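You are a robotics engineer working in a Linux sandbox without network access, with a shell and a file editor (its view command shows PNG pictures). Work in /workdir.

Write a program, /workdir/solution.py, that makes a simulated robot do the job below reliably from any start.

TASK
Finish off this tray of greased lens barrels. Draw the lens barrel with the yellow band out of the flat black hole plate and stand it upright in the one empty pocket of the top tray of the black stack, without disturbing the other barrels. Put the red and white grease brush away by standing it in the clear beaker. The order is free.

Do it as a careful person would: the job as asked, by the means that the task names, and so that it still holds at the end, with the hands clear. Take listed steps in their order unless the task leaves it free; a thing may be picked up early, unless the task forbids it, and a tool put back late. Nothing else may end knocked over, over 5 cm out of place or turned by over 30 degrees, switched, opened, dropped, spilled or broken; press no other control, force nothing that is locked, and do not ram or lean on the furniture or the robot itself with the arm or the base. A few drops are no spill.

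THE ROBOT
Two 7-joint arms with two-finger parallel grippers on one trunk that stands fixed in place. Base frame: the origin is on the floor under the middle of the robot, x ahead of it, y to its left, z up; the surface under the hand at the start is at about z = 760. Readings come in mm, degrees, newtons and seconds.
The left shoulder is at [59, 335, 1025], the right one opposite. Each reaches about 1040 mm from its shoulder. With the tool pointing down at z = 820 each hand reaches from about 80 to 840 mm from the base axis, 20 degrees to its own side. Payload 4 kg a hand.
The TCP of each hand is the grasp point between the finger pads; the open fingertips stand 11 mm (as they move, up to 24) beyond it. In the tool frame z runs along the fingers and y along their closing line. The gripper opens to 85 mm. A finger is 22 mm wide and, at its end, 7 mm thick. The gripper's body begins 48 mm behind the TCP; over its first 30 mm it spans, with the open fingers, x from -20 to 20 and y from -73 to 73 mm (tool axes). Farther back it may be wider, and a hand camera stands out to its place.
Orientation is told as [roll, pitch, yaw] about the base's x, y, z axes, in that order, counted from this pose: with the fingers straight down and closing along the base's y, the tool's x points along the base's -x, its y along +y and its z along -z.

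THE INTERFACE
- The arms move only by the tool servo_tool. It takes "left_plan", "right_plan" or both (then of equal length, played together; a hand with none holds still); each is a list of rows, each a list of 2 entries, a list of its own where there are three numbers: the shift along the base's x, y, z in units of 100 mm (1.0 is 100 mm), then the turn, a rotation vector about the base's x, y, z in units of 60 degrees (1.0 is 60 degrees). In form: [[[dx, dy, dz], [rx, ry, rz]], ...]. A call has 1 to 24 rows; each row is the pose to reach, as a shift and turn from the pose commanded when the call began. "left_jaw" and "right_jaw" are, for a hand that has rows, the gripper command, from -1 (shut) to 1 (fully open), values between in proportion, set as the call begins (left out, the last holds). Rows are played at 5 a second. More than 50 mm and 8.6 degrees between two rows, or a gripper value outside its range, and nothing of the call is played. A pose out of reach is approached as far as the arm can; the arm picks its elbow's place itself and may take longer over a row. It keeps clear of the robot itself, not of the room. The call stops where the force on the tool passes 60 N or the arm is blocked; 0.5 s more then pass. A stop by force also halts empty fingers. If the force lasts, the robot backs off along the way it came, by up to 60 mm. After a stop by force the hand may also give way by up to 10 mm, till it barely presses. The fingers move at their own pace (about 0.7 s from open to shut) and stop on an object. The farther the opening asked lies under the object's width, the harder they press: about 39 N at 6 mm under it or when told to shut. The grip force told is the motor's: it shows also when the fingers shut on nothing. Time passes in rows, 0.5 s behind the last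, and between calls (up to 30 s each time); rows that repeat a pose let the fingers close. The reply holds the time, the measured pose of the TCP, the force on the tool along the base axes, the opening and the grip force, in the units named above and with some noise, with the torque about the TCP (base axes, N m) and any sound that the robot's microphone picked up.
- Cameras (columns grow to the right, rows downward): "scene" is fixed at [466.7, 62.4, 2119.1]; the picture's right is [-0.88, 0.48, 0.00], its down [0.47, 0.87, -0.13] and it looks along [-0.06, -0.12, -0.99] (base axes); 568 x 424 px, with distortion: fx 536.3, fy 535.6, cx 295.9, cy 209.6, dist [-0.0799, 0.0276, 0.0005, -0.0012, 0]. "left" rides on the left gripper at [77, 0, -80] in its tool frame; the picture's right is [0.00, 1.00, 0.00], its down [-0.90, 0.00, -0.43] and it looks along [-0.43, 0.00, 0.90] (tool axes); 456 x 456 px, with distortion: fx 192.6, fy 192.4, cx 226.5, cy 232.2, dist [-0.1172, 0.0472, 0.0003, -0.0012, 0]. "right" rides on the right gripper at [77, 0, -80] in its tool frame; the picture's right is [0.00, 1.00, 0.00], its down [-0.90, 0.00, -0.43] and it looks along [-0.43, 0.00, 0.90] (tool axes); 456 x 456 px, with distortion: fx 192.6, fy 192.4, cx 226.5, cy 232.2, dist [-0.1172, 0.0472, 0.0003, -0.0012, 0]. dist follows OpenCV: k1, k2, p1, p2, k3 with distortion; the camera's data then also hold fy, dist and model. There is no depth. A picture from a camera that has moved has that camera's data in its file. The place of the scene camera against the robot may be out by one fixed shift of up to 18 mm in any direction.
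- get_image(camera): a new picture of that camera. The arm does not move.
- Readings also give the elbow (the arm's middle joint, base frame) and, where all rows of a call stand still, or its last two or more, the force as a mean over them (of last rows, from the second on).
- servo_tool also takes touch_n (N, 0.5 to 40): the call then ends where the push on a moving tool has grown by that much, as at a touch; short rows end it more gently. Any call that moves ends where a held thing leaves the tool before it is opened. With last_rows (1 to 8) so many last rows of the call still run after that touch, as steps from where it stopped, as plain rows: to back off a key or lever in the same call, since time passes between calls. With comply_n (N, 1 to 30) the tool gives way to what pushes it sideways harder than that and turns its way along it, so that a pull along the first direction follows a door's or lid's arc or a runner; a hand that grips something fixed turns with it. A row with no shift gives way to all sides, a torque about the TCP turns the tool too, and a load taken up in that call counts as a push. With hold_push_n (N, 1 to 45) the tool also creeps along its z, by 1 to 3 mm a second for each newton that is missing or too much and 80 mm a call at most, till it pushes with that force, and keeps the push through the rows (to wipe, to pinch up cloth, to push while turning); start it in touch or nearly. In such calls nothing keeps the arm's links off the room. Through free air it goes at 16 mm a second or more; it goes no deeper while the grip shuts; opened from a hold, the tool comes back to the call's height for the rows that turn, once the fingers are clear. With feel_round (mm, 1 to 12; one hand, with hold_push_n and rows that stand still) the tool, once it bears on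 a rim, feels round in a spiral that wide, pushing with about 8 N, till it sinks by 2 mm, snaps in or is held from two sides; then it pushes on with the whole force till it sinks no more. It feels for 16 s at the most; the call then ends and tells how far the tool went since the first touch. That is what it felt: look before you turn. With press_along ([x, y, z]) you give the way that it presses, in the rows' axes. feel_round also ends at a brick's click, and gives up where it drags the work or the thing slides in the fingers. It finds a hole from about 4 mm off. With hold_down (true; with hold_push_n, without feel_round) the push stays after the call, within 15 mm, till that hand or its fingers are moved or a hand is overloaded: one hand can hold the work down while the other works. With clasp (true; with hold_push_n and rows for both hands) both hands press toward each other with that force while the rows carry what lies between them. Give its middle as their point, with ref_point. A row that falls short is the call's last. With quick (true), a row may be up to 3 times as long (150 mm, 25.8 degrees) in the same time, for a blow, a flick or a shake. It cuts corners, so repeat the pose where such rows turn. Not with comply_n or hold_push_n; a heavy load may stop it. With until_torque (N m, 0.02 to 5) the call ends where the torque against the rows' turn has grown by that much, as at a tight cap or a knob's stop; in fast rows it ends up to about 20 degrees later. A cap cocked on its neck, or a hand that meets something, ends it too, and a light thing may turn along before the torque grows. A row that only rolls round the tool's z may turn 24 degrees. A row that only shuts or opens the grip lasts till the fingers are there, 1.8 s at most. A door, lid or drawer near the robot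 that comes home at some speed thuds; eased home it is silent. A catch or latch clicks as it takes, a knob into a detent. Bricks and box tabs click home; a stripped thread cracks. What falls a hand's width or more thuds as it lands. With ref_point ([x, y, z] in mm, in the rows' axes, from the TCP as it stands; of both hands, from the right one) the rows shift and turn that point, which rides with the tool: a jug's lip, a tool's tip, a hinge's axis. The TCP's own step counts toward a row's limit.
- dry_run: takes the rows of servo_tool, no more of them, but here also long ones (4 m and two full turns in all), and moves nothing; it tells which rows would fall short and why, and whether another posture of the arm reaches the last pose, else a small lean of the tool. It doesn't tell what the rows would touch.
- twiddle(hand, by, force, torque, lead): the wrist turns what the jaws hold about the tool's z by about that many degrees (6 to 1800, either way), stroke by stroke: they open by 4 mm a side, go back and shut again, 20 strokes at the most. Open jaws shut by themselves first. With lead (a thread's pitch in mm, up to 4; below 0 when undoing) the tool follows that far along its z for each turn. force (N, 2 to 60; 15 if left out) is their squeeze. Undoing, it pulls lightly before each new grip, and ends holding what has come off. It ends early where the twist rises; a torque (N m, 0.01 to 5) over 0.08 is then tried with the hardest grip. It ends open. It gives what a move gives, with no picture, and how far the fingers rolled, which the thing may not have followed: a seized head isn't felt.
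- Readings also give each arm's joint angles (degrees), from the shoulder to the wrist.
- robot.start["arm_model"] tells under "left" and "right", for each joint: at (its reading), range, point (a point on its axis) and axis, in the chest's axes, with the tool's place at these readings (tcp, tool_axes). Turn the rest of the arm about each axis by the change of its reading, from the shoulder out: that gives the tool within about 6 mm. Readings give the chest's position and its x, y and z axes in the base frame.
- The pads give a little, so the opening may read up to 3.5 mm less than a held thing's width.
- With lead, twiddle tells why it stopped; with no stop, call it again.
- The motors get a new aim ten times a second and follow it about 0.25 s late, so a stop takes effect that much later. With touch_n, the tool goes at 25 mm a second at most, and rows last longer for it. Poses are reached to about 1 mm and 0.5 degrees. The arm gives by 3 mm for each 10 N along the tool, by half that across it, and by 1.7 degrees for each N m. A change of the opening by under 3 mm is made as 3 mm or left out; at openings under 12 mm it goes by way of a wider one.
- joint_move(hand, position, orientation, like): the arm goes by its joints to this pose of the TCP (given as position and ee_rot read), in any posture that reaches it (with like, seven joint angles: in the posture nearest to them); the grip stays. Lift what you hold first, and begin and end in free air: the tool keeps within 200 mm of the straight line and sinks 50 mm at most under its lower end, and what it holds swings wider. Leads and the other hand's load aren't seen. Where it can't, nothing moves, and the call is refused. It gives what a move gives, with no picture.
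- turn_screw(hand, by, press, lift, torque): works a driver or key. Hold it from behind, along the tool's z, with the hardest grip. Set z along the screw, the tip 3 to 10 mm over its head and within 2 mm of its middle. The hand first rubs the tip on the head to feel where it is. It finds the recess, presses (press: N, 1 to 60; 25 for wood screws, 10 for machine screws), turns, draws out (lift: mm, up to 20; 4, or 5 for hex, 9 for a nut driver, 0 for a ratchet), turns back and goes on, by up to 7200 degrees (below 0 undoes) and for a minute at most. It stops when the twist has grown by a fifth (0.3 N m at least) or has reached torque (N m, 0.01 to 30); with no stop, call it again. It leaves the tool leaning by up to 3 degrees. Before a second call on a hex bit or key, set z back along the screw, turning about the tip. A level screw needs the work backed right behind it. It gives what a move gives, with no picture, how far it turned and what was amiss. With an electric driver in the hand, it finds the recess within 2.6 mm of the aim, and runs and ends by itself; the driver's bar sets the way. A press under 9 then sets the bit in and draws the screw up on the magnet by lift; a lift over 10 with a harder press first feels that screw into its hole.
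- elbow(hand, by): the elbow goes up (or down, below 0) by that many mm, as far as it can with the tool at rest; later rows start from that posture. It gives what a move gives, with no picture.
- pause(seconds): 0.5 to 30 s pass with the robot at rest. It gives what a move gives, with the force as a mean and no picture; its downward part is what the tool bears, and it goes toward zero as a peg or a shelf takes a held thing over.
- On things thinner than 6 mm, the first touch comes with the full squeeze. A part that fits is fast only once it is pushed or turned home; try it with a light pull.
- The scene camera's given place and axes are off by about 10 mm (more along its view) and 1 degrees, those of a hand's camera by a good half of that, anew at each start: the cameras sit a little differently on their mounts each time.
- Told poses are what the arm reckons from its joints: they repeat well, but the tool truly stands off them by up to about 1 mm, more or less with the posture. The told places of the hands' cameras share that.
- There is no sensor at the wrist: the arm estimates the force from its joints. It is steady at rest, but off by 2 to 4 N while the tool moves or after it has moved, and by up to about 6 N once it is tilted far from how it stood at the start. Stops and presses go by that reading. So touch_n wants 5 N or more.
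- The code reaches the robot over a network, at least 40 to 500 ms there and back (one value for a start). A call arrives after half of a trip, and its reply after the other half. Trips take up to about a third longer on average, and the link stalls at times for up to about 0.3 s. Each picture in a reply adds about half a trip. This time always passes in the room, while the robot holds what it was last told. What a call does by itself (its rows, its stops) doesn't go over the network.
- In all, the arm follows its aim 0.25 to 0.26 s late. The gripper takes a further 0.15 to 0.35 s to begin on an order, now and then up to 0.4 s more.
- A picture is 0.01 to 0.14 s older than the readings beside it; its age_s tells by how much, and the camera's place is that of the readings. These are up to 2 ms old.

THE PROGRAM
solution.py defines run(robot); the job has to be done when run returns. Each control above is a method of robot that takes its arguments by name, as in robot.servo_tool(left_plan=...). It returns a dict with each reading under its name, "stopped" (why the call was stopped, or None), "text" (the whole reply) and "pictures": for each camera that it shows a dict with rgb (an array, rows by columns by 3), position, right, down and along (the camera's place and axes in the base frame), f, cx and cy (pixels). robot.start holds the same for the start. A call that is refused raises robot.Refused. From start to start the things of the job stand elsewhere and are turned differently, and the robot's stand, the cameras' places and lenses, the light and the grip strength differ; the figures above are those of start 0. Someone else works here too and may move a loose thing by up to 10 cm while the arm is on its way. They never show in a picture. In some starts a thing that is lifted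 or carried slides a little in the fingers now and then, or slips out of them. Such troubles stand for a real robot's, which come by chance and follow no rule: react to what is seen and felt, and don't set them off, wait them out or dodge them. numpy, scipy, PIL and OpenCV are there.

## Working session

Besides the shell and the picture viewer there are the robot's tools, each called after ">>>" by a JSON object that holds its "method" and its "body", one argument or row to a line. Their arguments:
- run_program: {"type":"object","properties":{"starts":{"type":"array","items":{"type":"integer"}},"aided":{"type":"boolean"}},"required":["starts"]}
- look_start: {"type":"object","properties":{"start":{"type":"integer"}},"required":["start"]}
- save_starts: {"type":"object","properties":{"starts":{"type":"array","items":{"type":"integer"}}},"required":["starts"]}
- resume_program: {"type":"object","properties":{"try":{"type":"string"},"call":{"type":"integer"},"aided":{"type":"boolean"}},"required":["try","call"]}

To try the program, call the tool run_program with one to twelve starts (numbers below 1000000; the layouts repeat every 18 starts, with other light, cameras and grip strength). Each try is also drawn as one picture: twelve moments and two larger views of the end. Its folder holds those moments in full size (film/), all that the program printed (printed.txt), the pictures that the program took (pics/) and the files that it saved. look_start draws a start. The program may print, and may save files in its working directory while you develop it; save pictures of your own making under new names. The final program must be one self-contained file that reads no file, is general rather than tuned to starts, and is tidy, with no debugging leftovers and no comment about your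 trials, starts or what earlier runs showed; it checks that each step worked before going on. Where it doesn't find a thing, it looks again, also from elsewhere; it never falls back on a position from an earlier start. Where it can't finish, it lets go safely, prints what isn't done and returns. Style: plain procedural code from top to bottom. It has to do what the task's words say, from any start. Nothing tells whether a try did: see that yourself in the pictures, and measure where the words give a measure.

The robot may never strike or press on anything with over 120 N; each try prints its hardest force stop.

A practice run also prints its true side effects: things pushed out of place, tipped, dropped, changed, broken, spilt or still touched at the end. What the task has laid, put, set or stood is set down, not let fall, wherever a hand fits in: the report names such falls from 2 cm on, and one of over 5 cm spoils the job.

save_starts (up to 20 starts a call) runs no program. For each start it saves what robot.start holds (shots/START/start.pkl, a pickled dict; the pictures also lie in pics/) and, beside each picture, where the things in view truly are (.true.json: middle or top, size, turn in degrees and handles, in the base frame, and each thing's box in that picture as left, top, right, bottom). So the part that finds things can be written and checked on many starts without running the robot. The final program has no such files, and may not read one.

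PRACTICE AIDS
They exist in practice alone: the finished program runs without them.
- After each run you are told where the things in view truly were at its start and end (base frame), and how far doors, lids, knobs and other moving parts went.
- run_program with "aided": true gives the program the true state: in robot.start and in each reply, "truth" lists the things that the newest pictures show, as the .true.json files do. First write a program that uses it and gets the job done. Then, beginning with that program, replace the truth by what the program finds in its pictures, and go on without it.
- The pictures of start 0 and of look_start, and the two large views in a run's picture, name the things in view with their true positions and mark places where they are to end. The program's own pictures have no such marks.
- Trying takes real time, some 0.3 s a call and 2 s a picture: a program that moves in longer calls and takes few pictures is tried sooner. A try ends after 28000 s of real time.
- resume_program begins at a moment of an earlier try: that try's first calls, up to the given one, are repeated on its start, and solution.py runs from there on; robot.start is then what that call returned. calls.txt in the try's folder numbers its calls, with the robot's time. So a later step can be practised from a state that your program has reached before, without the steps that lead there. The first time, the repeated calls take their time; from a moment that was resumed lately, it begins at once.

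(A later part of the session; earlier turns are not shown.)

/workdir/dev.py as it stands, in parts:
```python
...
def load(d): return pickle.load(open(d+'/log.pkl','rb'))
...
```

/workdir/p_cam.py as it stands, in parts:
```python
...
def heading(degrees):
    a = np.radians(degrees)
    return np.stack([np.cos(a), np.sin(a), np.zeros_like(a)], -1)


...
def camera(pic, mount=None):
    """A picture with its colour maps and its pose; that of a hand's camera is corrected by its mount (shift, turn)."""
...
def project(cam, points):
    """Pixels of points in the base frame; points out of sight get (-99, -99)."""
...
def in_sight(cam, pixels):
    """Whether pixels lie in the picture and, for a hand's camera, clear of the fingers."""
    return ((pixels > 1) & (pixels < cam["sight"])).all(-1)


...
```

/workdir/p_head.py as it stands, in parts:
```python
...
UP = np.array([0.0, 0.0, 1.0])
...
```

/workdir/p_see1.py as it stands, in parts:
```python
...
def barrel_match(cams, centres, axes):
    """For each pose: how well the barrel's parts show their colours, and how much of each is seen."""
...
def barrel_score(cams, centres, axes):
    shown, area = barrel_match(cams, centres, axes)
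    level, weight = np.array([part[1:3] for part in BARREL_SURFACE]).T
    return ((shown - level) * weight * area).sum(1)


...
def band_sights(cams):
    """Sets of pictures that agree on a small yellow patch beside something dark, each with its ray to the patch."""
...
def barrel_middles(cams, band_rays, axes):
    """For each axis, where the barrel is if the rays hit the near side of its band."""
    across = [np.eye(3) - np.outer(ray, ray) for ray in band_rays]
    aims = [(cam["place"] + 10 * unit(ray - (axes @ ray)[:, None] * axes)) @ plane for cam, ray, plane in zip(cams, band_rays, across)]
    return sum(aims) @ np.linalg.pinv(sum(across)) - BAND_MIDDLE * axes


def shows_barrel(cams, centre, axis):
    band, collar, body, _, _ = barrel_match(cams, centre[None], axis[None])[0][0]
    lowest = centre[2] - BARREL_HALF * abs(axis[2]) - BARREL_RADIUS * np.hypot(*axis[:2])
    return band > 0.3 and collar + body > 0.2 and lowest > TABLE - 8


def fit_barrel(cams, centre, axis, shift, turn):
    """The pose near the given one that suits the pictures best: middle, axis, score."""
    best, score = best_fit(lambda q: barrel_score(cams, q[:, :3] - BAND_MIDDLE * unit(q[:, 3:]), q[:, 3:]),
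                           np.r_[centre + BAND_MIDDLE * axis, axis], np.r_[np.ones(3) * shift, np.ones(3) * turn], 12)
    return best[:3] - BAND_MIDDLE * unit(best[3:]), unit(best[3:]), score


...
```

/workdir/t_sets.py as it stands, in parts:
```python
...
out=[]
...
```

```bash
cd /workdir && python3 t_sets.py && cat > t_thr.py <<'PY'
from dev import *
S=[s for s in pickle.load(open('sets.pkl','rb')) if s['kind']=='find_barrel'][int(sys.argv[1])::2]
last=None; out=[]
axes=np.vstack([UP,-UP,heading(np.arange(0,360,30))])
for s in S:
    if s['run']!=last: L=load(s['run']); last=s['run']
    cams=[camera(L[i]['pic'],s['mount']) for i in s['idx']]
    p,yaw,tilt=s['true']; tilt=float(tilt) if tilt!='None' else 0
    cand=[]
    for seeing,br in band_sights(cams):
        cs=barrel_middles(seeing,br,axes)
        for k in {0,1,*np.argsort(-barrel_score(seeing,cs,axes))[:3]}:
            ce,ax,sc=fit_barrel(seeing,cs[k],axes[k],3.5,0.2)
            if shows_barrel(seeing,ce,ax): cand.append((sc,len(seeing),ce,ax,barrel_match(seeing,ce[None],ax[None])))
    out.append((s['run'],s['idx'],p,tilt,sum(bool(in_sight(c,project(c,p))) for c in cams),cand))
pickle.dump(out,open('thr%s.pkl'%sys.argv[1],'wb'))
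PY
(python3 t_thr.py 0 & python3 t_thr.py 1; wait) && cat > t_thr2.py <<'PY'
import pickle,numpy as np
np.set_printoptions(precision=2,suppress=True,linewidth=200)
O=pickle.load(open('thr0.pkl','rb'))+pickle.load(open('thr1.pkl','rb')); T=[];F=[]
for run,idx,p,tilt,vis,cand in O:
    t=[c for c in cand if np.linalg.norm(c[2]-p)<25]; f=[c for c in cand if np.linalg.norm(c[2]-p)>=25]
    if t: T.append((max(t,key=lambda c:c[0]*c[1]),run,idx,p,tilt))
    elif vis>=2: print('none',run,idx,p,tilt,vis)
    if f: F.append((max(f,key=lambda c:c[0]),run,idx))
print(len(O),len(T),len(F))
for c,run,idx,p,tilt in sorted(T,key=lambda x:x[0][0])[:10]: print('T %.2f'%c[0],c[1],run[5:],idx[0],(c[2]-p).round(),tilt,c[3][2].round(1),c[4][0][0])
for c,run,idx in sorted(F,key=lambda x:-x[0][0])[:8]: print('F %.2f'%c[0],c[1],run[5:],idx[0],c[2].round(),c[4][0][0])
PY
python3 t_thr2.py
```

```text
396 224
none runs/013_start9 [24, 25, 26, 27] [284. -67.  12.] 90.0 4
none runs/013_start9 [32, 33, 34, 35] [284. -67.  12.] 90.0 4
none runs/015_start10 [37, 38, 39] [749. 119. 784.] 90.0 2
none runs/033_start1201 [49, 50, 51, 52] [538. 117. 872.] 0.0 4
none runs/033_start1202 [17, 18, 19, 20] [491. 169. 790.] 180.0 4
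none runs/013_start9 [28, 29, 30, 31] [284. -67.  12.] 90.0 4
none runs/013_start9 [42, 43, 44, 45] [284. -67.  12.] 90.0 2
none runs/015_start10 [23, 24, 25] [749. 119. 784.] 90.0 3
none runs/033_start1201 [31, 32, 33, 34] [450. -54. 790.] 0.0 4
224 200 22
T 0.31 3 033_start1202 21 [ 0.  1. -1.] 180.0 -1.0 [0.73 0.04 0.58 0.   0.31]
T 0.35 3 033_start1202 13 [ 0.  1. -1.] 180.0 -1.0 [0.44 0.08 0.53 0.   0.69]
T 0.38 3 017_start9 14 [-0. -0.  1.] 0.0 1.0 [0.64 0.49 0.36 0.55 0.  ]
T 0.39 4 015_start2 18 [0. 2. 0.] 98.0 0.1 [0.69 0.37 0.56 0.11 0.38]
T 0.45 4 033_start1203 31 [-1.  1. -1.] 90.0 -0.1 [0.95 0.13 0.37 0.03 0.04]
T 0.46 3 015_start10 34 [ 0. -2. -2.] 90.0 -0.0 [0.92 0.08 0.33 0.   0.42]
T 0.48 4 033_start1210 22 [0. 0. 0.] 90.0 -0.0 [0.94 0.14 0.39 0.07 0.04]
T 0.48 3 031_start1106 13 [0. 0. 1.] 0.0 1.0 [0.62 0.44 0.32 0.65 0.  ]
T 0.48 3 033_start1203 22 [ 0. -1.  1.] 180.0 -1.0 [0.75 0.   0.42 0.   0.69]
T 0.48 3 015_start10 31 [ 0. -2. -1.] 90.0 -0.0 [0.91 0.09 0.35 0.   0.47]
F 0.73 2 033_start1210 31 [300. 192. 898.] [0.48 0.1  0.45 0.99 0.  ]
F 0.67 2 019_start11 15 [459. 629. 780.] [0.93 0.   0.45 0.   0.66]
F 0.65 2 031_start1103 14 [507. 635. 778.] [0.93 0.   0.43 0.   0.67]
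F 0.32 2 013_start3 0 [430.  28. 885.] [0.35 0.24 0.28 0.78 0.  ]
F 0.30 2 022_start908 0 [432.  24. 889.] [0.39 0.29 0.26 0.72 0.  ]
F 0.28 2 030_start908 0 [433.  25. 889.] [0.41 0.29 0.26 0.7  0.  ]
F 0.27 2 011_start908 0 [432.  25. 889.] [0.41 0.29 0.26 0.69 0.  ]
F 0.25 2 033_start1207 0 [432.  29. 884.] [0.38 0.26 0.24 0.71 0.  ]
```

```bash
cd /workdir && cat build.sh mk.sh && wc -l p_*.py && cat p_head.py p_cam.py p_cal.py p_see1.py
```

```text
#!/bin/bash
# build.sh [extra dev files]  -> solution.py
cd /workdir
python3 - "$@" <<'PY'
import sys
parts=[open(f+'.py').read().strip('\n') for f in ['p_head','p_cam','p_cal','p_see1','p_see2','p_see3','p_move','p_job1','p_job2']]
s='\n\n\n'.join(parts)+'\n'
for f in sys.argv[1:]: s+=open(f).read()
open('solution.py','w').write(s)
compile(s,'solution.py','exec')
PY
#!/bin/bash
# mk.sh "python config"  -> dev solution with emulated mishaps
cd /workdir
echo "
ONLY=None; OFFSET=None; DROPS={'b':0,'r':0}; DROP_P=1.0; DROP_AT=(0,1); DROP_TILT=0; AGAIN=0
$1" > cfg.py
./build.sh devwrap.py cfg.py inj.py
   71 p_cal.py
   98 p_cam.py
   23 p_head.py
  204 p_job1.py
  160 p_job2.py
  181 p_move.py
  120 p_see1.py
   84 p_see2.py
   77 p_see3.py
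 1018 total
"""Seat the lens barrel with the yellow band in the top tray, and stand the grease brush in the beaker.

Lengths are in mm and angles in degrees, in the base frame. The left hand moves the barrel, the right one the brush.
"""
from itertools import combinations, islice, product

import cv2
import numpy as np
from scipy.optimize import least_squares
from scipy.spatial.transform import Rotation

UP = np.array([0.0, 0.0, 1.0])
SHOULDER = np.array([59.0, 335.0, 1025.0])
CAMERA_PLACE = np.array([77.0, 0.0, -80.0])
FINGER_ROW = 252

TABLE, MAT, TRAY_TOP = 760.0, 772.0, 872.0
BARREL_HALF, BARREL_RADIUS, BAND_MIDDLE = 18.0, 12.0, 7.0
STACK_BORDER = 33.0
BEAKER_FLOOR, BEAKER_RIM, BEAKER_RADIUS = 764.0, 854.0, 34.5

SAFE_HEIGHT, CARRY_HEIGHT = 980.0, 940.0
ATTEMPTS = 10
def unit(v):
    v = np.asarray(v, float)
    return v / np.maximum(np.linalg.norm(v, axis=-1, keepdims=True), 1e-9)


def heading(degrees):
    a = np.radians(degrees)
    return np.stack([np.cos(a), np.sin(a), np.zeros_like(a)], -1)


def bearing(v):
    return np.degrees(np.arctan2(v[1], v[0]))


def apart(points, other):
    """How far points are from another one, seen from above."""
    return np.linalg.norm(points[..., :2] - other[:2], axis=-1)


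def at_height(point, z):
    return np.array([point[0], point[1], z], float)


def camera(pic, mount=None):
    """A picture with its colour maps and its pose; that of a hand's camera is corrected by its mount (shift, turn)."""
    rows, columns = pic["rgb"].shape[:2]
    rows, mount = (rows, np.zeros(6)) if mount is None else (FINGER_ROW, mount)
    axes = Rotation.from_matrix(np.column_stack([pic["right"], pic["down"], pic["along"]])).as_matrix()
    r, g, b = cv2.split(np.asarray(pic["rgb"], np.float32))
    top = np.maximum(np.maximum(r, g), b)
    yellow = np.clip((g - b - 9 - 4 * np.maximum(g - r, 0)) / (top + 15) / 0.24, 0, 1)
    return {
        "pic": pic,
        "sight": (columns - 2, rows),
        "place": np.array(pic["position"], float) + axes @ mount[:3],
        "axes": axes @ Rotation.from_rotvec(mount[3:], degrees=True).as_matrix(),
        "lens": np.array([[pic["f"], 0, pic["cx"]], [0, pic["fy"], pic["cy"]], [0, 0, 1.0]]),
        "dist": np.array(pic["dist"], float),
        "light": np.log(0.3 * r + 0.45 * g + 0.25 * b + 12),
        "bright": np.sqrt(0.6 * r + 0.3 * g + 0.1 * b),
        "yellow": yellow,
        "red": np.clip((r - np.maximum(g, b) - 2 * np.maximum(g - b - 5, 0)) / (top + 15), 0, 1),
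        "white": np.clip(np.minimum(np.minimum(r, g), b) / 200, 0, 1),
        "glass": np.clip((0.29 - (r - b) / (top + 15)) / 0.11, 0, 1) * np.clip((top - 44) / 18, 0, 1),
        "dark": np.clip(0.92 - top / 100, 0, 1) * (1 - yellow),
    }


def project(cam, points):
    """Pixels of points in the base frame; points out of sight get (-99, -99)."""
    q = ((points - cam["place"]) @ cam["axes"]).astype(np.float32)
    depth = np.maximum(q[..., 2], 1e-3)
    x, y = q[..., 0] / depth, q[..., 1] / depth
    seen = (q[..., 2] > 1) & (x * x + y * y < 3.2)
    r2 = np.minimum(x * x + y * y, 3.2)
    k1, k2, p1, p2, k3 = cam["dist"].tolist()
    (fx, _, cx), (_, fy, cy), _ = cam["lens"].tolist()
    radial = 1 + r2 * (k1 + r2 * (k2 + r2 * k3))
    u = (x * radial + 2 * p1 * x * y + p2 * (r2 + 2 * x * x)) * fx + cx
    v = (y * radial + p1 * (r2 + 2 * y * y) + 2 * p2 * x * y) * fy + cy
    return np.where(seen[..., None], np.stack([u, v], -1), np.float32(-99))


def in_sight(cam, pixels):
    """Whether pixels lie in the picture and, for a hand's camera, clear of the fingers."""
    return ((pixels > 1) & (pixels < cam["sight"])).all(-1)


def rays(cam, pixels):
    flat = cv2.undistortPointsIter(np.asarray(pixels, float).reshape(-1, 1, 2), cam["lens"], cam["dist"],
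                                   None, None, (cv2.TERM_CRITERIA_COUNT, 30, 0)).reshape(-1, 2)
    return unit(np.column_stack([flat, np.ones(len(flat))]) @ cam["axes"].T)


def sample(cam, colour, points):
    """A colour map at points of the base frame, which come as (n, m, 3)."""
    return cv2.remap(cam[colour], project(cam, points), None, cv2.INTER_LINEAR)


def plan_view(cam, colour, centre, half, step):
    """A colour map as seen from straight above on the level of centre; rows run along x."""
    ticks = np.arange(-half, half + step / 2, step)
    points = centre + np.stack(np.meshgrid(ticks, ticks, [0.0], indexing="ij"), -1)[:, :, 0]
    pixels = project(cam, points)
    flat = cv2.remap(cam[colour], pixels, None, cv2.INTER_LINEAR, borderMode=cv2.BORDER_REPLICATE)
    return flat, in_sight(cam, pixels), points


def best_fit(score, start, spread, rounds=10, count=80):
    """The values near start that get the highest score, by a shrinking random search."""
    rng = np.random.default_rng(0)
    mean, spread = np.array(start, float), np.array(spread, float)
    for _ in range(rounds):
        noise = rng.normal(size=(count // 2, len(mean)))
        tries = mean + np.vstack([noise, -noise]) * spread
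        best = tries[np.argsort(-score(tries))[:count // 6]]
        mean, spread = best.mean(0), 0.4 * spread + 0.6 * best.std(0)
    return mean, score(mean[None])[0]
def track_features(cams, centre):
    """Corners on the bench, matched between the plan views of several pictures."""
    half, patch, reach = 260, 12, 22
    flats = []
    for cam in cams:
        flat, seen, points = plan_view(cam, "bright", centre, half, 1.0)
        seen &= unit(cam["place"] - points)[..., 2] > 0.6
        seen = cv2.erode(seen.astype(np.uint8), np.ones((2 * patch + 3,) * 2), borderValue=0)
        flats.append((cv2.GaussianBlur(flat, (0, 0), 1.0), seen))
    tracks = []
    taken = np.ones_like(flats[0][1])
    for i, (flat, seen) in enumerate(flats[:-1]):
        corners = cv2.goodFeaturesToTrack(flat, 120, 0.004, 9, mask=seen & taken, blockSize=7)
        for col, row in ([] if corners is None else corners.reshape(-1, 2).astype(int)):
            model = flat[row - patch:row + patch + 1, col - patch:col + patch + 1]
            track = [(i, row, col)]
            for j, (other, other_seen) in enumerate(flats):
                top, left = row - patch - reach, col - patch - reach
                if j == i or min(top, left) < 0 or max(top, left) + 2 * (patch + reach) > 2 * half or not other_seen[row, col]:
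                    continue
                area = other[top:top + 2 * (patch + reach) + 1, left:left + 2 * (patch + reach) + 1]
                fit = cv2.matchTemplate(area, model, cv2.TM_CCOEFF_NORMED)
                a, b = np.unravel_index(fit.argmax(), fit.shape)
                if fit[a, b] < 0.88 or min(a, b) == 0 or max(a, b) == 2 * reach or not other_seen[row + a - reach, col + b - reach]:
                    continue
                near = fit[a - 1:a + 2, b - 1:b + 2].astype(float)
                cross = (near[2, 2] + near[0, 0] - near[2, 0] - near[0, 2]) / 4
                bend = np.array([[near[2, 1] + near[0, 1] - 2 * near[1, 1], cross], [cross, near[1, 2] + near[1, 0] - 2 * near[1, 1]]])
                if np.linalg.eigvalsh(bend)[1] > -0.004:
                    continue
                step = -np.linalg.solve(bend, [(near[2, 1] - near[0, 1]) / 2, (near[1, 2] - near[1, 0]) / 2])
                track.append((j, row + a - reach + step[0], col + b - reach + step[1]))
            if len(track) >= 3:
                tracks.append(track)
                for _, r, c in track:
                    cv2.circle(taken, (int(c), int(r)), 6, 0, -1)
    sights = np.zeros((len(tracks), len(cams), 3))
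    for k, track in enumerate(tracks):
        for j, row, col in track:
            spot = centre + [row - half, col - half, 0]
            sights[k, j] = unit(spot - cams[j]["place"]) @ cams[j]["axes"]
    return sights


def fit_mount(cams, sights):
    """The mount's error that makes the rays of each feature meet."""
    places = np.array([cam["place"] for cam in cams])
    axes = np.array([cam["axes"] for cam in cams])
    used = np.linalg.norm(sights, axis=2) > 0

    def misses(params, weight):
        turn = Rotation.from_rotvec(params[3:6], degrees=True).as_matrix()
        origin = places + axes @ params[:3] + params[6:].reshape(-1, 3)
        d = np.einsum("jab,kjb->kja", axes @ turn, sights)
        across = (np.eye(3) - d[..., :, None] * d[..., None, :]) * weight[..., None, None]
        point = np.linalg.solve(across.sum(1) + 1e-9 * np.eye(3), np.einsum("kjab,jb->ka", across, origin)[..., None])[..., 0]
        off = point[:, None] - origin
        depth = (off * d).sum(2, keepdims=True)
        return (off - d * depth) * 280 / np.maximum(depth, 50), point

    spread = np.r_[5.0, 5.0, 7.0, [0.5] * 3, [0.2] * (3 * len(cams))]
    params = np.zeros(len(spread))
    weight = used * 1.0
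    for soft in (3.0, 2.0, 1.0, 0.6, 0.4, 0.4):
        miss, point = misses(params, weight)
        level = (point[:, 2] > 750) & (point[:, 2] < 790)
        weight = used * np.where(level, 1.0, 0.01)[:, None] / (1 + (np.linalg.norm(miss, axis=2) / soft) ** 2) ** 2
        root = np.sqrt(weight)[..., None]
        params = least_squares(lambda p: np.r_[(misses(p, weight)[0] * root)[used].ravel() / 0.25, p / spread],
                               params, method="lm", max_nfev=3 * (len(params) + 1)).x
    return params[:6]
def barrel_surface():
    """Even samples of a barrel about its middle, axis z: colour, level, weight, points, normals, area."""
    parts = []
    for colour, level, weight, low, high, radius, count in [
            ("yellow", 0.5, 2.0, 2.0, 12.0, 12.6, 170),
            ("dark", 0.53, 0.8, 12.5, 17.5, 10.7, 60),
            ("dark", 0.43, 1.0, -16.0, 1.0, 10.0, 90),
            ("glass", 0.31, 1.4, 16.3, 16.3, 10.3, 110),
            ("glass", 0.22, 1.4, -18.0, -18.0, 8.0, 60)]:
        share = (np.arange(count) + 0.5) / count
        out = heading(137.508 * np.arange(count))
        if high > low:
            points, normals, area = radius * out + np.outer(low + share * (high - low), UP), out, 2 * radius * (high - low)
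        else:
            points, normals, area = radius * np.sqrt(share)[:, None] * out + high * UP, np.tile(np.sign(high) * UP, (count, 1)), radius ** 2
        parts.append((colour, level, weight, points, normals, area / count / 100))
    return parts


BARREL_SURFACE = barrel_surface()


def barrel_match(cams, centres, axes):
    """For each pose: how well the barrel's parts show their colours, and how much of each is seen."""
    axes = unit(axes)
    side = unit(np.cross(axes, [0.58, 0.57, -0.58]))
    frames = np.stack([side, np.cross(axes, side), axes], 1)
    shown = np.zeros((len(centres), len(BARREL_SURFACE)))
    area = shown + 1e-9
    for cam in cams:
        sight = np.einsum("nab,nb->na", frames, unit(cam["place"] - centres))
        for i, (colour, _, _, points, normals, patch) in enumerate(BARREL_SURFACE):
            facing = np.maximum(sight @ normals.T, 0) * patch
            shown[:, i] += (facing * sample(cam, colour, centres[:, None] + points @ frames)).sum(1)
            area[:, i] += facing.sum(1)
    return shown / area, area / len(cams)


def barrel_score(cams, centres, axes):
    shown, area = barrel_match(cams, centres, axes)
    level, weight = np.array([part[1:3] for part in BARREL_SURFACE]).T
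    return ((shown - level) * weight * area).sum(1)


def blobs(mask):
    """The pixels of each patch of a mask, above the fingers."""
    count, labels = cv2.connectedComponents(mask[:FINGER_ROW + 10].astype(np.uint8))
    found = [np.argwhere(labels == i)[:, ::-1].astype(float) for i in range(1, count)]
    return [pixels for pixels in found if len(pixels) >= 6]


def meet(cam_a, rays_a, cam_b, rays_b):
    """Where pairs of rays come nearest to each other, and by how much they miss."""
    gap, cos = cam_b["place"] - cam_a["place"], (rays_a * rays_b).sum(-1)
    on_a, on_b = rays_a @ gap, rays_b @ gap
    sin2 = np.maximum(1 - cos ** 2, 1e-4)
    a = cam_a["place"] + rays_a * ((on_a - cos * on_b) / sin2)[..., None]
    b = cam_b["place"] + rays_b * ((cos * on_a - on_b) / sin2)[..., None]
    return (a + b) / 2, np.linalg.norm(a - b, axis=-1)


def band_sights(cams):
    """Sets of pictures that agree on a small yellow patch beside something dark, each with its ray to the patch."""
    sights = []
    for cam in cams:
        beside_dark = cv2.dilate(cam["dark"], np.ones((7, 7))) > 0.15
        for pixels in blobs(cv2.blur(cam["yellow"], (2, 2)) > 0.5):
            if np.ptp(pixels, axis=0).max() < 48 and beside_dark[tuple(pixels.T[::-1].astype(int))].mean() > 0.4:
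                sights.append((cam, rays(cam, pixels.mean(0))[0]))
    groups = set()
    for one, other in combinations(sights, 2):
        spot, miss = meet(*one, *other)
        if miss < 14 and one[1] @ other[1] < 0.98 and TABLE - 30 < spot[2] < TRAY_TOP + 55:
            groups.add(tuple(i for i, (cam, ray) in enumerate(sights) if np.linalg.norm(np.cross(spot - cam["place"], ray)) < 18))
    return [zip(*[sights[i] for i in group]) for group in sorted(groups)]


def barrel_middles(cams, band_rays, axes):
    """For each axis, where the barrel is if the rays hit the near side of its band."""
    across = [np.eye(3) - np.outer(ray, ray) for ray in band_rays]
    aims = [(cam["place"] + 10 * unit(ray - (axes @ ray)[:, None] * axes)) @ plane for cam, ray, plane in zip(cams, band_rays, across)]
    return sum(aims) @ np.linalg.pinv(sum(across)) - BAND_MIDDLE * axes


def shows_barrel(cams, centre, axis):
    band, collar, body, _, _ = barrel_match(cams, centre[None], axis[None])[0][0]
    lowest = centre[2] - BARREL_HALF * abs(axis[2]) - BARREL_RADIUS * np.hypot(*axis[:2])
    return band > 0.3 and collar + body > 0.2 and lowest > TABLE - 8


def fit_barrel(cams, centre, axis, shift, turn):
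    """The pose near the given one that suits the pictures best: middle, axis, score."""
    best, score = best_fit(lambda q: barrel_score(cams, q[:, :3] - BAND_MIDDLE * unit(q[:, 3:]), q[:, 3:]),
                           np.r_[centre + BAND_MIDDLE * axis, axis], np.r_[np.ones(3) * shift, np.ones(3) * turn], 12)
    return best[:3] - BAND_MIDDLE * unit(best[3:]), unit(best[3:]), score


def is_standing(axis):
    return abs(axis[2]) > 0.82


def find_barrel(cams):
    """The banded barrel's middle and its axis toward the lens, however it stands or lies; None if not seen."""
    axes = np.vstack([UP, -UP, heading(np.arange(0, 360, 30))])
    found = []
    for seeing, band_rays in band_sights(cams):
        centres = barrel_middles(seeing, band_rays, axes)
        for k in {0, 1, *np.argsort(-barrel_score(seeing, centres, axes))[:3]}:
            centre, axis, score = fit_barrel(seeing, centres[k], axes[k], 3.5, 0.2)
            if score > 0.35 and shows_barrel(seeing, centre, axis):
                found.append((score * len(seeing), centre, axis, seeing))
    if not found:
        return None
    _, centre, axis, seeing = max(found, key=lambda f: f[0])
    centre, axis, _ = fit_barrel(seeing, centre, axis, 2.5, 0.1)
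    if is_standing(axis):
        return fit_barrel(seeing, centre, UP * np.sign(axis[2]), 1.5, 0)[0], axis
    if abs(axis[2]) < 0.2:
        return fit_barrel(seeing, centre, unit(axis * [1, 1, 0]), 1.5, np.array([0.08, 0.08, 0]))[:2]
    return centre, axis
```

```bash
cd /workdir && cat p_see2.py p_see3.py p_move.py
```

```text
# Level rings to look for: height, colour map, radius, kind and the contrast that counts as faint.
MAT_LENS = (MAT + 35, "glass", 11.4, "light disc", 0.015)
TRAY_LENS = (TRAY_TOP + 17, "light", 11.3, "light disc", 0.03)
POCKET = (TRAY_TOP, "light", 13.7, "dark disc", 0.015)
RIM = (BEAKER_RIM, "light", BEAKER_RADIUS, "dark line", 0.004)


def ring_votes(cams, ring, centre, half, step):
    """How well the pictures show a level ring about each point of a square, and those points."""
    level, colour, radius, kind, faint = ring
    edge = int(radius / step) + 3
    x, y = np.mgrid[-edge:edge + 1, -edge:edge + 1] * step
    line = np.maximum(1 - np.abs(np.hypot(x, y) - radius) / step, 0)
    line /= line.sum()
    angle = np.arctan2(y, x) * (2 if kind == "dark line" else 1)
    votes = count = 0
    for cam in cams:
        flat, seen, points = plan_view(cam, colour, at_height(centre, level), (int(half / step) + edge) * step, step)
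        a, b = np.gradient(cv2.GaussianBlur(flat, (0, 0), 1.2 / step), step)
        if kind == "dark line":
            (xx, xy), yy = np.gradient(a, step), np.gradient(b, step, axis=1)
            a, b = (xx - yy) * (xx + yy > 0), 2 * xy * (xx + yy > 0)
        weight = seen * (-1 if kind == "light disc" else 1) / (np.hypot(a, b) + faint)
        votes = votes + cv2.filter2D(a * weight, -1, line * np.cos(angle)) + cv2.filter2D(b * weight, -1, line * np.sin(angle))
        count = count + cv2.filter2D(seen * 1.0, -1, line)
    inner = np.s_[edge:-edge, edge:-edge]
    return votes[inner] / np.maximum(count[inner], 0.85 * min(len(cams), 2)), points[inner]


def find_rings(cams, ring, least, half=360):
    """The middles of all such rings below the cameras, the clearest first."""
    votes, points = ring_votes(cams, ring, np.mean([cam["place"] for cam in cams], 0), half, 1.25)
    peaks = (votes >= cv2.dilate(votes, np.ones((19, 19)))) & (votes > least)
    return points[peaks][np.argsort(-votes[peaks])]


def measure_ring(cams, ring, near):
    """The exact middle of the ring near a point, and how clear it is."""
    votes, points = ring_votes(cams, ring, near, 6.0, 0.4)
    weight = np.maximum(votes - votes.max() + 0.08, 0)
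    return (points * weight[..., None]).sum((0, 1)) / weight.sum(), votes.max()


def on_grid(tops, pocket):
    """The pocket's middle as the rows and columns of the barrels give it, which is more exact than its faint rim."""
    offsets = (tops - pocket)[:, :2]
    x, y = offsets[np.argmin(apart(tops, pocket))]
    steps = offsets @ np.linalg.inv([[x, y], [-y, x]])
    regular = np.abs(steps - steps.round()).max(1) < 0.3
    shift = np.linalg.lstsq(np.insert(steps[regular].round(), 0, 1, axis=1), offsets[regular], rcond=None)[0][0]
    return pocket + np.r_[shift, 0] if np.linalg.norm(shift) < 4 else pocket


def find_tray(cams):
    """The empty pocket and the lens tops of the barrels round it; None if not seen."""
    tops = find_rings(cams, TRAY_LENS, 0.5)
    for pocket in find_rings(cams, POCKET, 0.68):
        away = apart(tops, pocket)
        if (away < 100).sum() >= 4 and away.min() > 35:
            tops = np.array([measure_ring(cams, TRAY_LENS, top)[0] for top in tops[away < 280]])
            return {"pocket": on_grid(tops, measure_ring(cams, POCKET, pocket)[0]), "tops": tops}
    return None


def find_beaker(cams):
    """The middle of the beaker's rim; None if not seen."""
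    rims = find_rings(cams, RIM, 0.4)
    return measure_ring(cams, RIM, rims[0])[0] if len(rims) else None


def bare_mat(cams, near):
    """Points of the mat where nothing stands, and how much room there is round each."""
    plans = [plan_view(cam, "red", at_height(near, MAT), 560, 4.0) for cam in cams]
    bare = np.any([(flat > 0.2) & seen for flat, seen, _ in plans], 0)
    room = 4.0 * cv2.distanceTransform(np.pad(bare, 1).astype(np.uint8), cv2.DIST_L2, 5)[1:-1:4, 1:-1:4]
    return plans[0][2][::4, ::4][room > 14], room[room > 14]


def bare_spots(cams, near, shoulder):
    """Places within easy reach to set a barrel down on the mat; roomy and near ones first."""
    spots, room = bare_mat(cams, near)
    order = np.argsort(apart(spots, near) - 8 * np.minimum(room, 56))
    good = (room > 32) & (apart(spots, shoulder) < 620)
    return spots[order[good[order]]]
# Stretches of the brush from its handle's tip: colour map, from, to, weight on the brush, weight beside it.
BRUSH_STRIPES = [("red", 2, 8, 1.5, -1.5), ("red", 11, 91, -0.3, 0.0), ("white", 11, 91, 0.28, -0.1),
                 ("red", 94, 148, 1.0, -1.0), ("red", 86, 92, -1.0, 0.0), ("red", 150, 158, -1.0, 0.0),
                 ("yellow", 193, 209, 1.0, -1.0), ("yellow", 184, 191, -0.6, 0.0)]
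BRUSH_LENGTH, RED_MIDDLE = 210.0, 122.0


def brush_match(cams, middles, axes):
    """For each pose: the colour of each stretch on the brush and beside it."""
    axes = unit(axes)
    shown = np.zeros((2, len(middles), len(BRUSH_STRIPES)))
    for cam in cams:
        side = unit(np.cross(axes, cam["place"] - middles))
        for i, (colour, first, last, _, _) in enumerate(BRUSH_STRIPES):
            line = middles[:, None] + np.linspace(first, last, 12)[:, None] * axes[:, None] - RED_MIDDLE * axes[:, None]
            across = [sample(cam, colour, line + off * side[:, None]).mean(1) for off in (-2, 0, 2, -7, 7)]
            shown[:, :, i] += np.mean(across[:3], 0), np.mean(across[3:], 0)
    return shown / len(cams)


def brush_score(cams, middles, axes):
    first, last, on, beside = np.array([stripe[1:] for stripe in BRUSH_STRIPES]).T
    shown = brush_match(cams, middles, axes)
    return (shown[0] * on + shown[1] * beside) @ (last - first + 8) / 100


def shows_brush(cam, middle, axis):
    on, beside = brush_match([cam], middle[None], axis[None])[:, 0]
    return on[3] > 0.2 and on[3] - beside[3] > 0.06 and on[1] < 0.6 * on[3] and (on[2] > 0.4 or on[6] > 0.4)


def fit_brush(cams, middle, axis, shift, turn):
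    """The pose near the given one that suits the pictures best: middle of the red part, axis, score."""
    best, score = best_fit(lambda q: brush_score(cams, q[:, :3], q[:, 3:]),
                           np.r_[middle, axis], np.r_[np.ones(3) * shift, np.ones(3) * turn], 12)
    return best[:3], unit(best[3:]), score


def brush_foot(brush):
    """The tip of the handle."""
    return brush[0] - RED_MIDDLE * brush[1]


def red_streaks(cam):
    """The rays to both ends of each thin red streak in the picture."""
    ridge = cv2.morphologyEx(cv2.GaussianBlur(cam["red"], (0, 0), 0.7), cv2.MORPH_TOPHAT, np.ones((13, 13)))
    streaks = []
    for pixels in blobs((ridge > 0.07) & (ridge > 0.45 * cv2.dilate(ridge, np.ones((7, 7)))) & (cam["red"] > 0.22)):
        mean = pixels.mean(0)
        _, spread, ways = np.linalg.svd(pixels - mean, full_matrices=False)
        reach = (pixels - mean) @ ways[0]
        if spread[0] > 2.5 * spread[1] and np.ptp(reach) > 10:
            streaks.append(rays(cam, mean + np.outer([reach.min(), reach.max()], ways[0])))
    return streaks


def brush_guesses(cams):
    """Poses that the brush's red part may have, the likeliest first: level on the bench, or where two streaks meet."""
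    streaks = [(cam, ends) for cam in cams for ends in red_streaks(cam)]
    lines = [cam["place"] + ends * (MAT - cam["place"][2]) / ends[:, 2:] for cam, ends in streaks]
    for ((cam_a, ends_a), (cam_b, ends_b)), order in product(combinations(streaks, 2), (1, -1)):
        met, miss = meet(cam_a, ends_a, cam_b, ends_b[::order])
        if cam_a is not cam_b and miss.max() < 7 and TABLE - 15 < met[:, 2].mean() < 950:
            lines.append(met)
    guesses = [((a + b) / 2, unit(b - a)) for a, b in lines if 40 < np.linalg.norm(b - a) < 72]
    return sorted(guesses, key=lambda guess: -brush_score(cams, np.tile(guess[0], (2, 1)), np.outer([1, -1], guess[1])).max())


def find_brush(cams):
    """The middle of the brush's red part and its axis toward the bristles, however it lies or leans; None if not seen."""
    found = []
    for near, line in brush_guesses(cams)[:6]:
        middle, axis, score = max((fit_brush(cams, near, way * line, 2.5, 0.06) for way in (1, -1)), key=lambda fit: fit[2])
        lowest = brush_foot((middle, axis))[2] + min(BRUSH_LENGTH * axis[2], 0)
        if score > 0.22 and lowest > TABLE - 12 and sum(shows_brush(cam, middle, axis) for cam in cams) >= 2:
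            found.append((score, middle, axis))
    return max(found, key=lambda f: f[0])[1:] if found else None
# ---------------------------------------------------------------- Moving and looking

# Views as (turn away from the arm's reach, pitch, distance, aim to the side).
NEAR_VIEWS = [(55, -18, 270, 0), (100, -18, 270, 0), (130, 30, 280, 0), (165, -15, 270, 0)]
FAR_VIEWS = [(130, 38, 290, 0), (180, 26, 270, 0), (230, 38, 290, 0)]
CALIBRATION_VIEWS = [(50, 0, 370, 0), (50, 0, 290, 0.4), (50, 0, 290, -0.4), (50, -25, 300, 0),
                     (100, -25, 300, 0), (110, 22, 290, 0), (165, 0, 300, 0.25), (165, -15, 300, -0.25)]
HOME_JOINTS = [-10, 12, 0, 88, 0, 80, 140]
WORK_SPOTS = {"left": np.array([530, 30, 768.0]), "right": np.array([530, -90, 768.0])}
BENCH_SPOTS = [np.array([x, y, MAT]) for x in (450, 760) for y in (-420, -170, 80, 330)]


def attitude(yaw, pitch, roll=0.0):
    """The tool's axes. The camera is on the side opposite to the yaw; a positive pitch lifts that side."""
    return Rotation.from_euler("xyz", [roll, pitch, yaw], degrees=True).as_matrix() * [-1, 1, -1]


def pose(tcp, yaw, pitch):
    return np.r_[tcp, yaw, pitch, 0.0]


def raised(start, by):
    return start + [0, 0, by, 0, 0, 0]


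def raised_to(start, z):
    return raised(start, max(z - start[2], 0))


def hand_for(place, held, yaw, pitch):
    """The hand's pose that brings a point of the tool frame to this place."""
    return pose(place - attitude(yaw, pitch) @ held, yaw, pitch)


def backed(start, by):
    return hand_for(start[:3], np.array([0, 0, by]), *start[3:5])


def note(arm, reply, yaw):
    """Keep a reply's readings of this arm. Its yaw counts on past a half turn, nearest to the given one."""
    roll, pitch, told = reply[arm["hand"] + "_ee_rot"]
    arm["pose"] = np.r_[reply[arm["hand"] + "_position"], yaw + (told - yaw + 180) % 360 - 180, pitch, roll]
    arm["gap"] = reply[arm["hand"] + "_finger_gap"]
    arm["holds"] = arm["gap"] > 4 and reply[arm["hand"] + "_grasp_force"] > 5


def new_arm(robot, hand):
    side = 1 if hand == "left" else -1
    arm = {"robot": robot, "hand": hand, "side": side, "shoulder": SHOULDER * [1, side, 1], "mount": np.zeros(6)}
    note(arm, robot.start, 0)
    return arm


def route(start, poses, step, turn):
    """Poses from start through the given ones, less than step (mm) and turn (degrees) apart."""
    way = [start]
    for goal in poses:
        change = goal - way[-1]
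        count = int(max(np.linalg.norm(change[:3]) / step, np.linalg.norm(change[3:]) / turn)) + 1
        way += list(way[-1] + np.outer(np.arange(1, count + 1) / count, change))
    return way[1:]


def plan(arm, way):
    """The rows for these poses, as the argument that the robot takes."""
    rows, turn = [], np.zeros(3)
    for goal in way:
        short = Rotation.from_matrix(attitude(*goal[3:]) @ attitude(*arm["pose"][3:]).T).as_rotvec(degrees=True)
        turn = min(short, short - 360 * unit(short), key=lambda v: np.linalg.norm(v - turn))
        rows.append([((goal - arm["pose"])[:3] / 100).tolist(), (turn / 60).tolist()])
    return {arm["hand"] + "_plan": rows}


def is_at(arm, goal):
    return np.abs(arm["pose"] - goal).max() < 3


def move(arm, *poses, step=45.0, gap=None, **options):
    """Go through the poses; whether the hand got there without a stop."""
    if gap is not None:
        options[arm["hand"] + "_jaw"] = gap / 42.5 - 1
    while poses:
        way = route(arm["pose"], poses, step, 7.8)
        part, poses = way[:21], way[21:]
        reply = arm["robot"].servo_tool(**plan(arm, part + part[-1:]), **options)
        note(arm, reply, part[-1][3])
        if reply["stopped"] or not is_at(arm, part[-1]):
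            return False
    return True


def stay(arm, **options):
    """A call whose row stands still."""
    reply = arm["robot"].servo_tool(**plan(arm, [arm["pose"]]), **options)
    note(arm, reply, arm["pose"][3])


def set_gap(arm, gap):
    stay(arm, **{arm["hand"] + "_jaw": gap / 42.5 - 1})


def let_go(arm):
    """If the fingers still hold something, lower it until it rests and open them."""
    if arm["holds"]:
        move(arm, raised(arm["pose"], TABLE - arm["pose"][2]), step=4, touch_n=6)
        set_gap(arm, min(arm["gap"] + 12, 85))


def can_reach(arm, *poses):
    way = route(arm["pose"], poses, 400, 50)
    try:
        return "every row is in reach" in arm["robot"].dry_run(**plan(arm, way))["text"]
    except arm["robot"].Refused:
        return False


def over_the_top(start, goal, height=SAFE_HEIGHT):
    """The way from one pose to another: straight up, across above the things, straight down."""
    return [raised_to(end, height) for end in (start, goal) if end[2] < height - 2] + [goal]


def travel(arm, goal, gap=None):
    return move(arm, *over_the_top(arm["pose"], goal), gap=gap)


def park(arm):
    """Rise and go to the arm's own side, into a posture with the elbow up and the wrist unwound."""
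    home = pose([450, 400 * arm["side"], 1100], 50 * arm["side"], 0)
    if is_at(arm, home):
        return
    if arm["pose"][2] < 1030:
        move(arm, raised_to(arm["pose"], 1040))
    try:
        reply = arm["robot"].joint_move(hand=arm["hand"], position=home[:3].tolist(),
                                        orientation=[0, 0, home[3]], like=HOME_JOINTS)
        note(arm, reply, home[3])
    except arm["robot"].Refused:
        move(arm, home)


def look(arm):
    return camera(arm["robot"].get_image(camera=arm["hand"])["pictures"][arm["hand"]], arm["mount"])


def view_pose(arm, spot, turn, pitch, distance, aside):
    """A pose above the things from which the camera sees the spot clear of the fingers."""
    yaw = bearing(spot - arm["shoulder"]) + arm["side"] * turn
    tcp = spot - attitude(yaw, pitch) @ (CAMERA_PLACE + distance * unit([-0.22, aside, 1]))
    return raised_to(pose(tcp, yaw, pitch), SAFE_HEIGHT)


def look_round(arm, spot, views=None):
    if views is None:
        views = NEAR_VIEWS if apart(spot, arm["shoulder"]) < 640 else FAR_VIEWS
    poses = [view_pose(arm, spot, *view) for view in views]
    if abs(poses[-1][3] - arm["pose"][3]) < abs(poses[0][3] - arm["pose"][3]):
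        poses.reverse()
    cams = []
    for goal in poses:
        travel(arm, goal)
        cams.append(look(arm))
    return cams


def calibrate(arm, spot):
    """Find how the hand's camera sits on its mount; gives the pictures taken for it."""
    cams = look_round(arm, spot, CALIBRATION_VIEWS)
    arm["mount"] = fit_mount(cams, track_features(cams, spot))
    return [camera(cam["pic"], arm["mount"]) for cam in cams]


def search(arm, find, near, cams=None):
    """What find makes of the pictures at hand, else of new ones: round near, then all over the arm's side."""
    spots = sorted((s for s in BENCH_SPOTS if arm["side"] * s[1] > -200), key=lambda s: apart(s, near))
    for spot in [near] * (2 if cams else 1) + spots:
        cams = cams or look_round(arm, spot)
        found = find(cams)
        if found is not None:
            return found, cams
        cams = None
    return None, None
```

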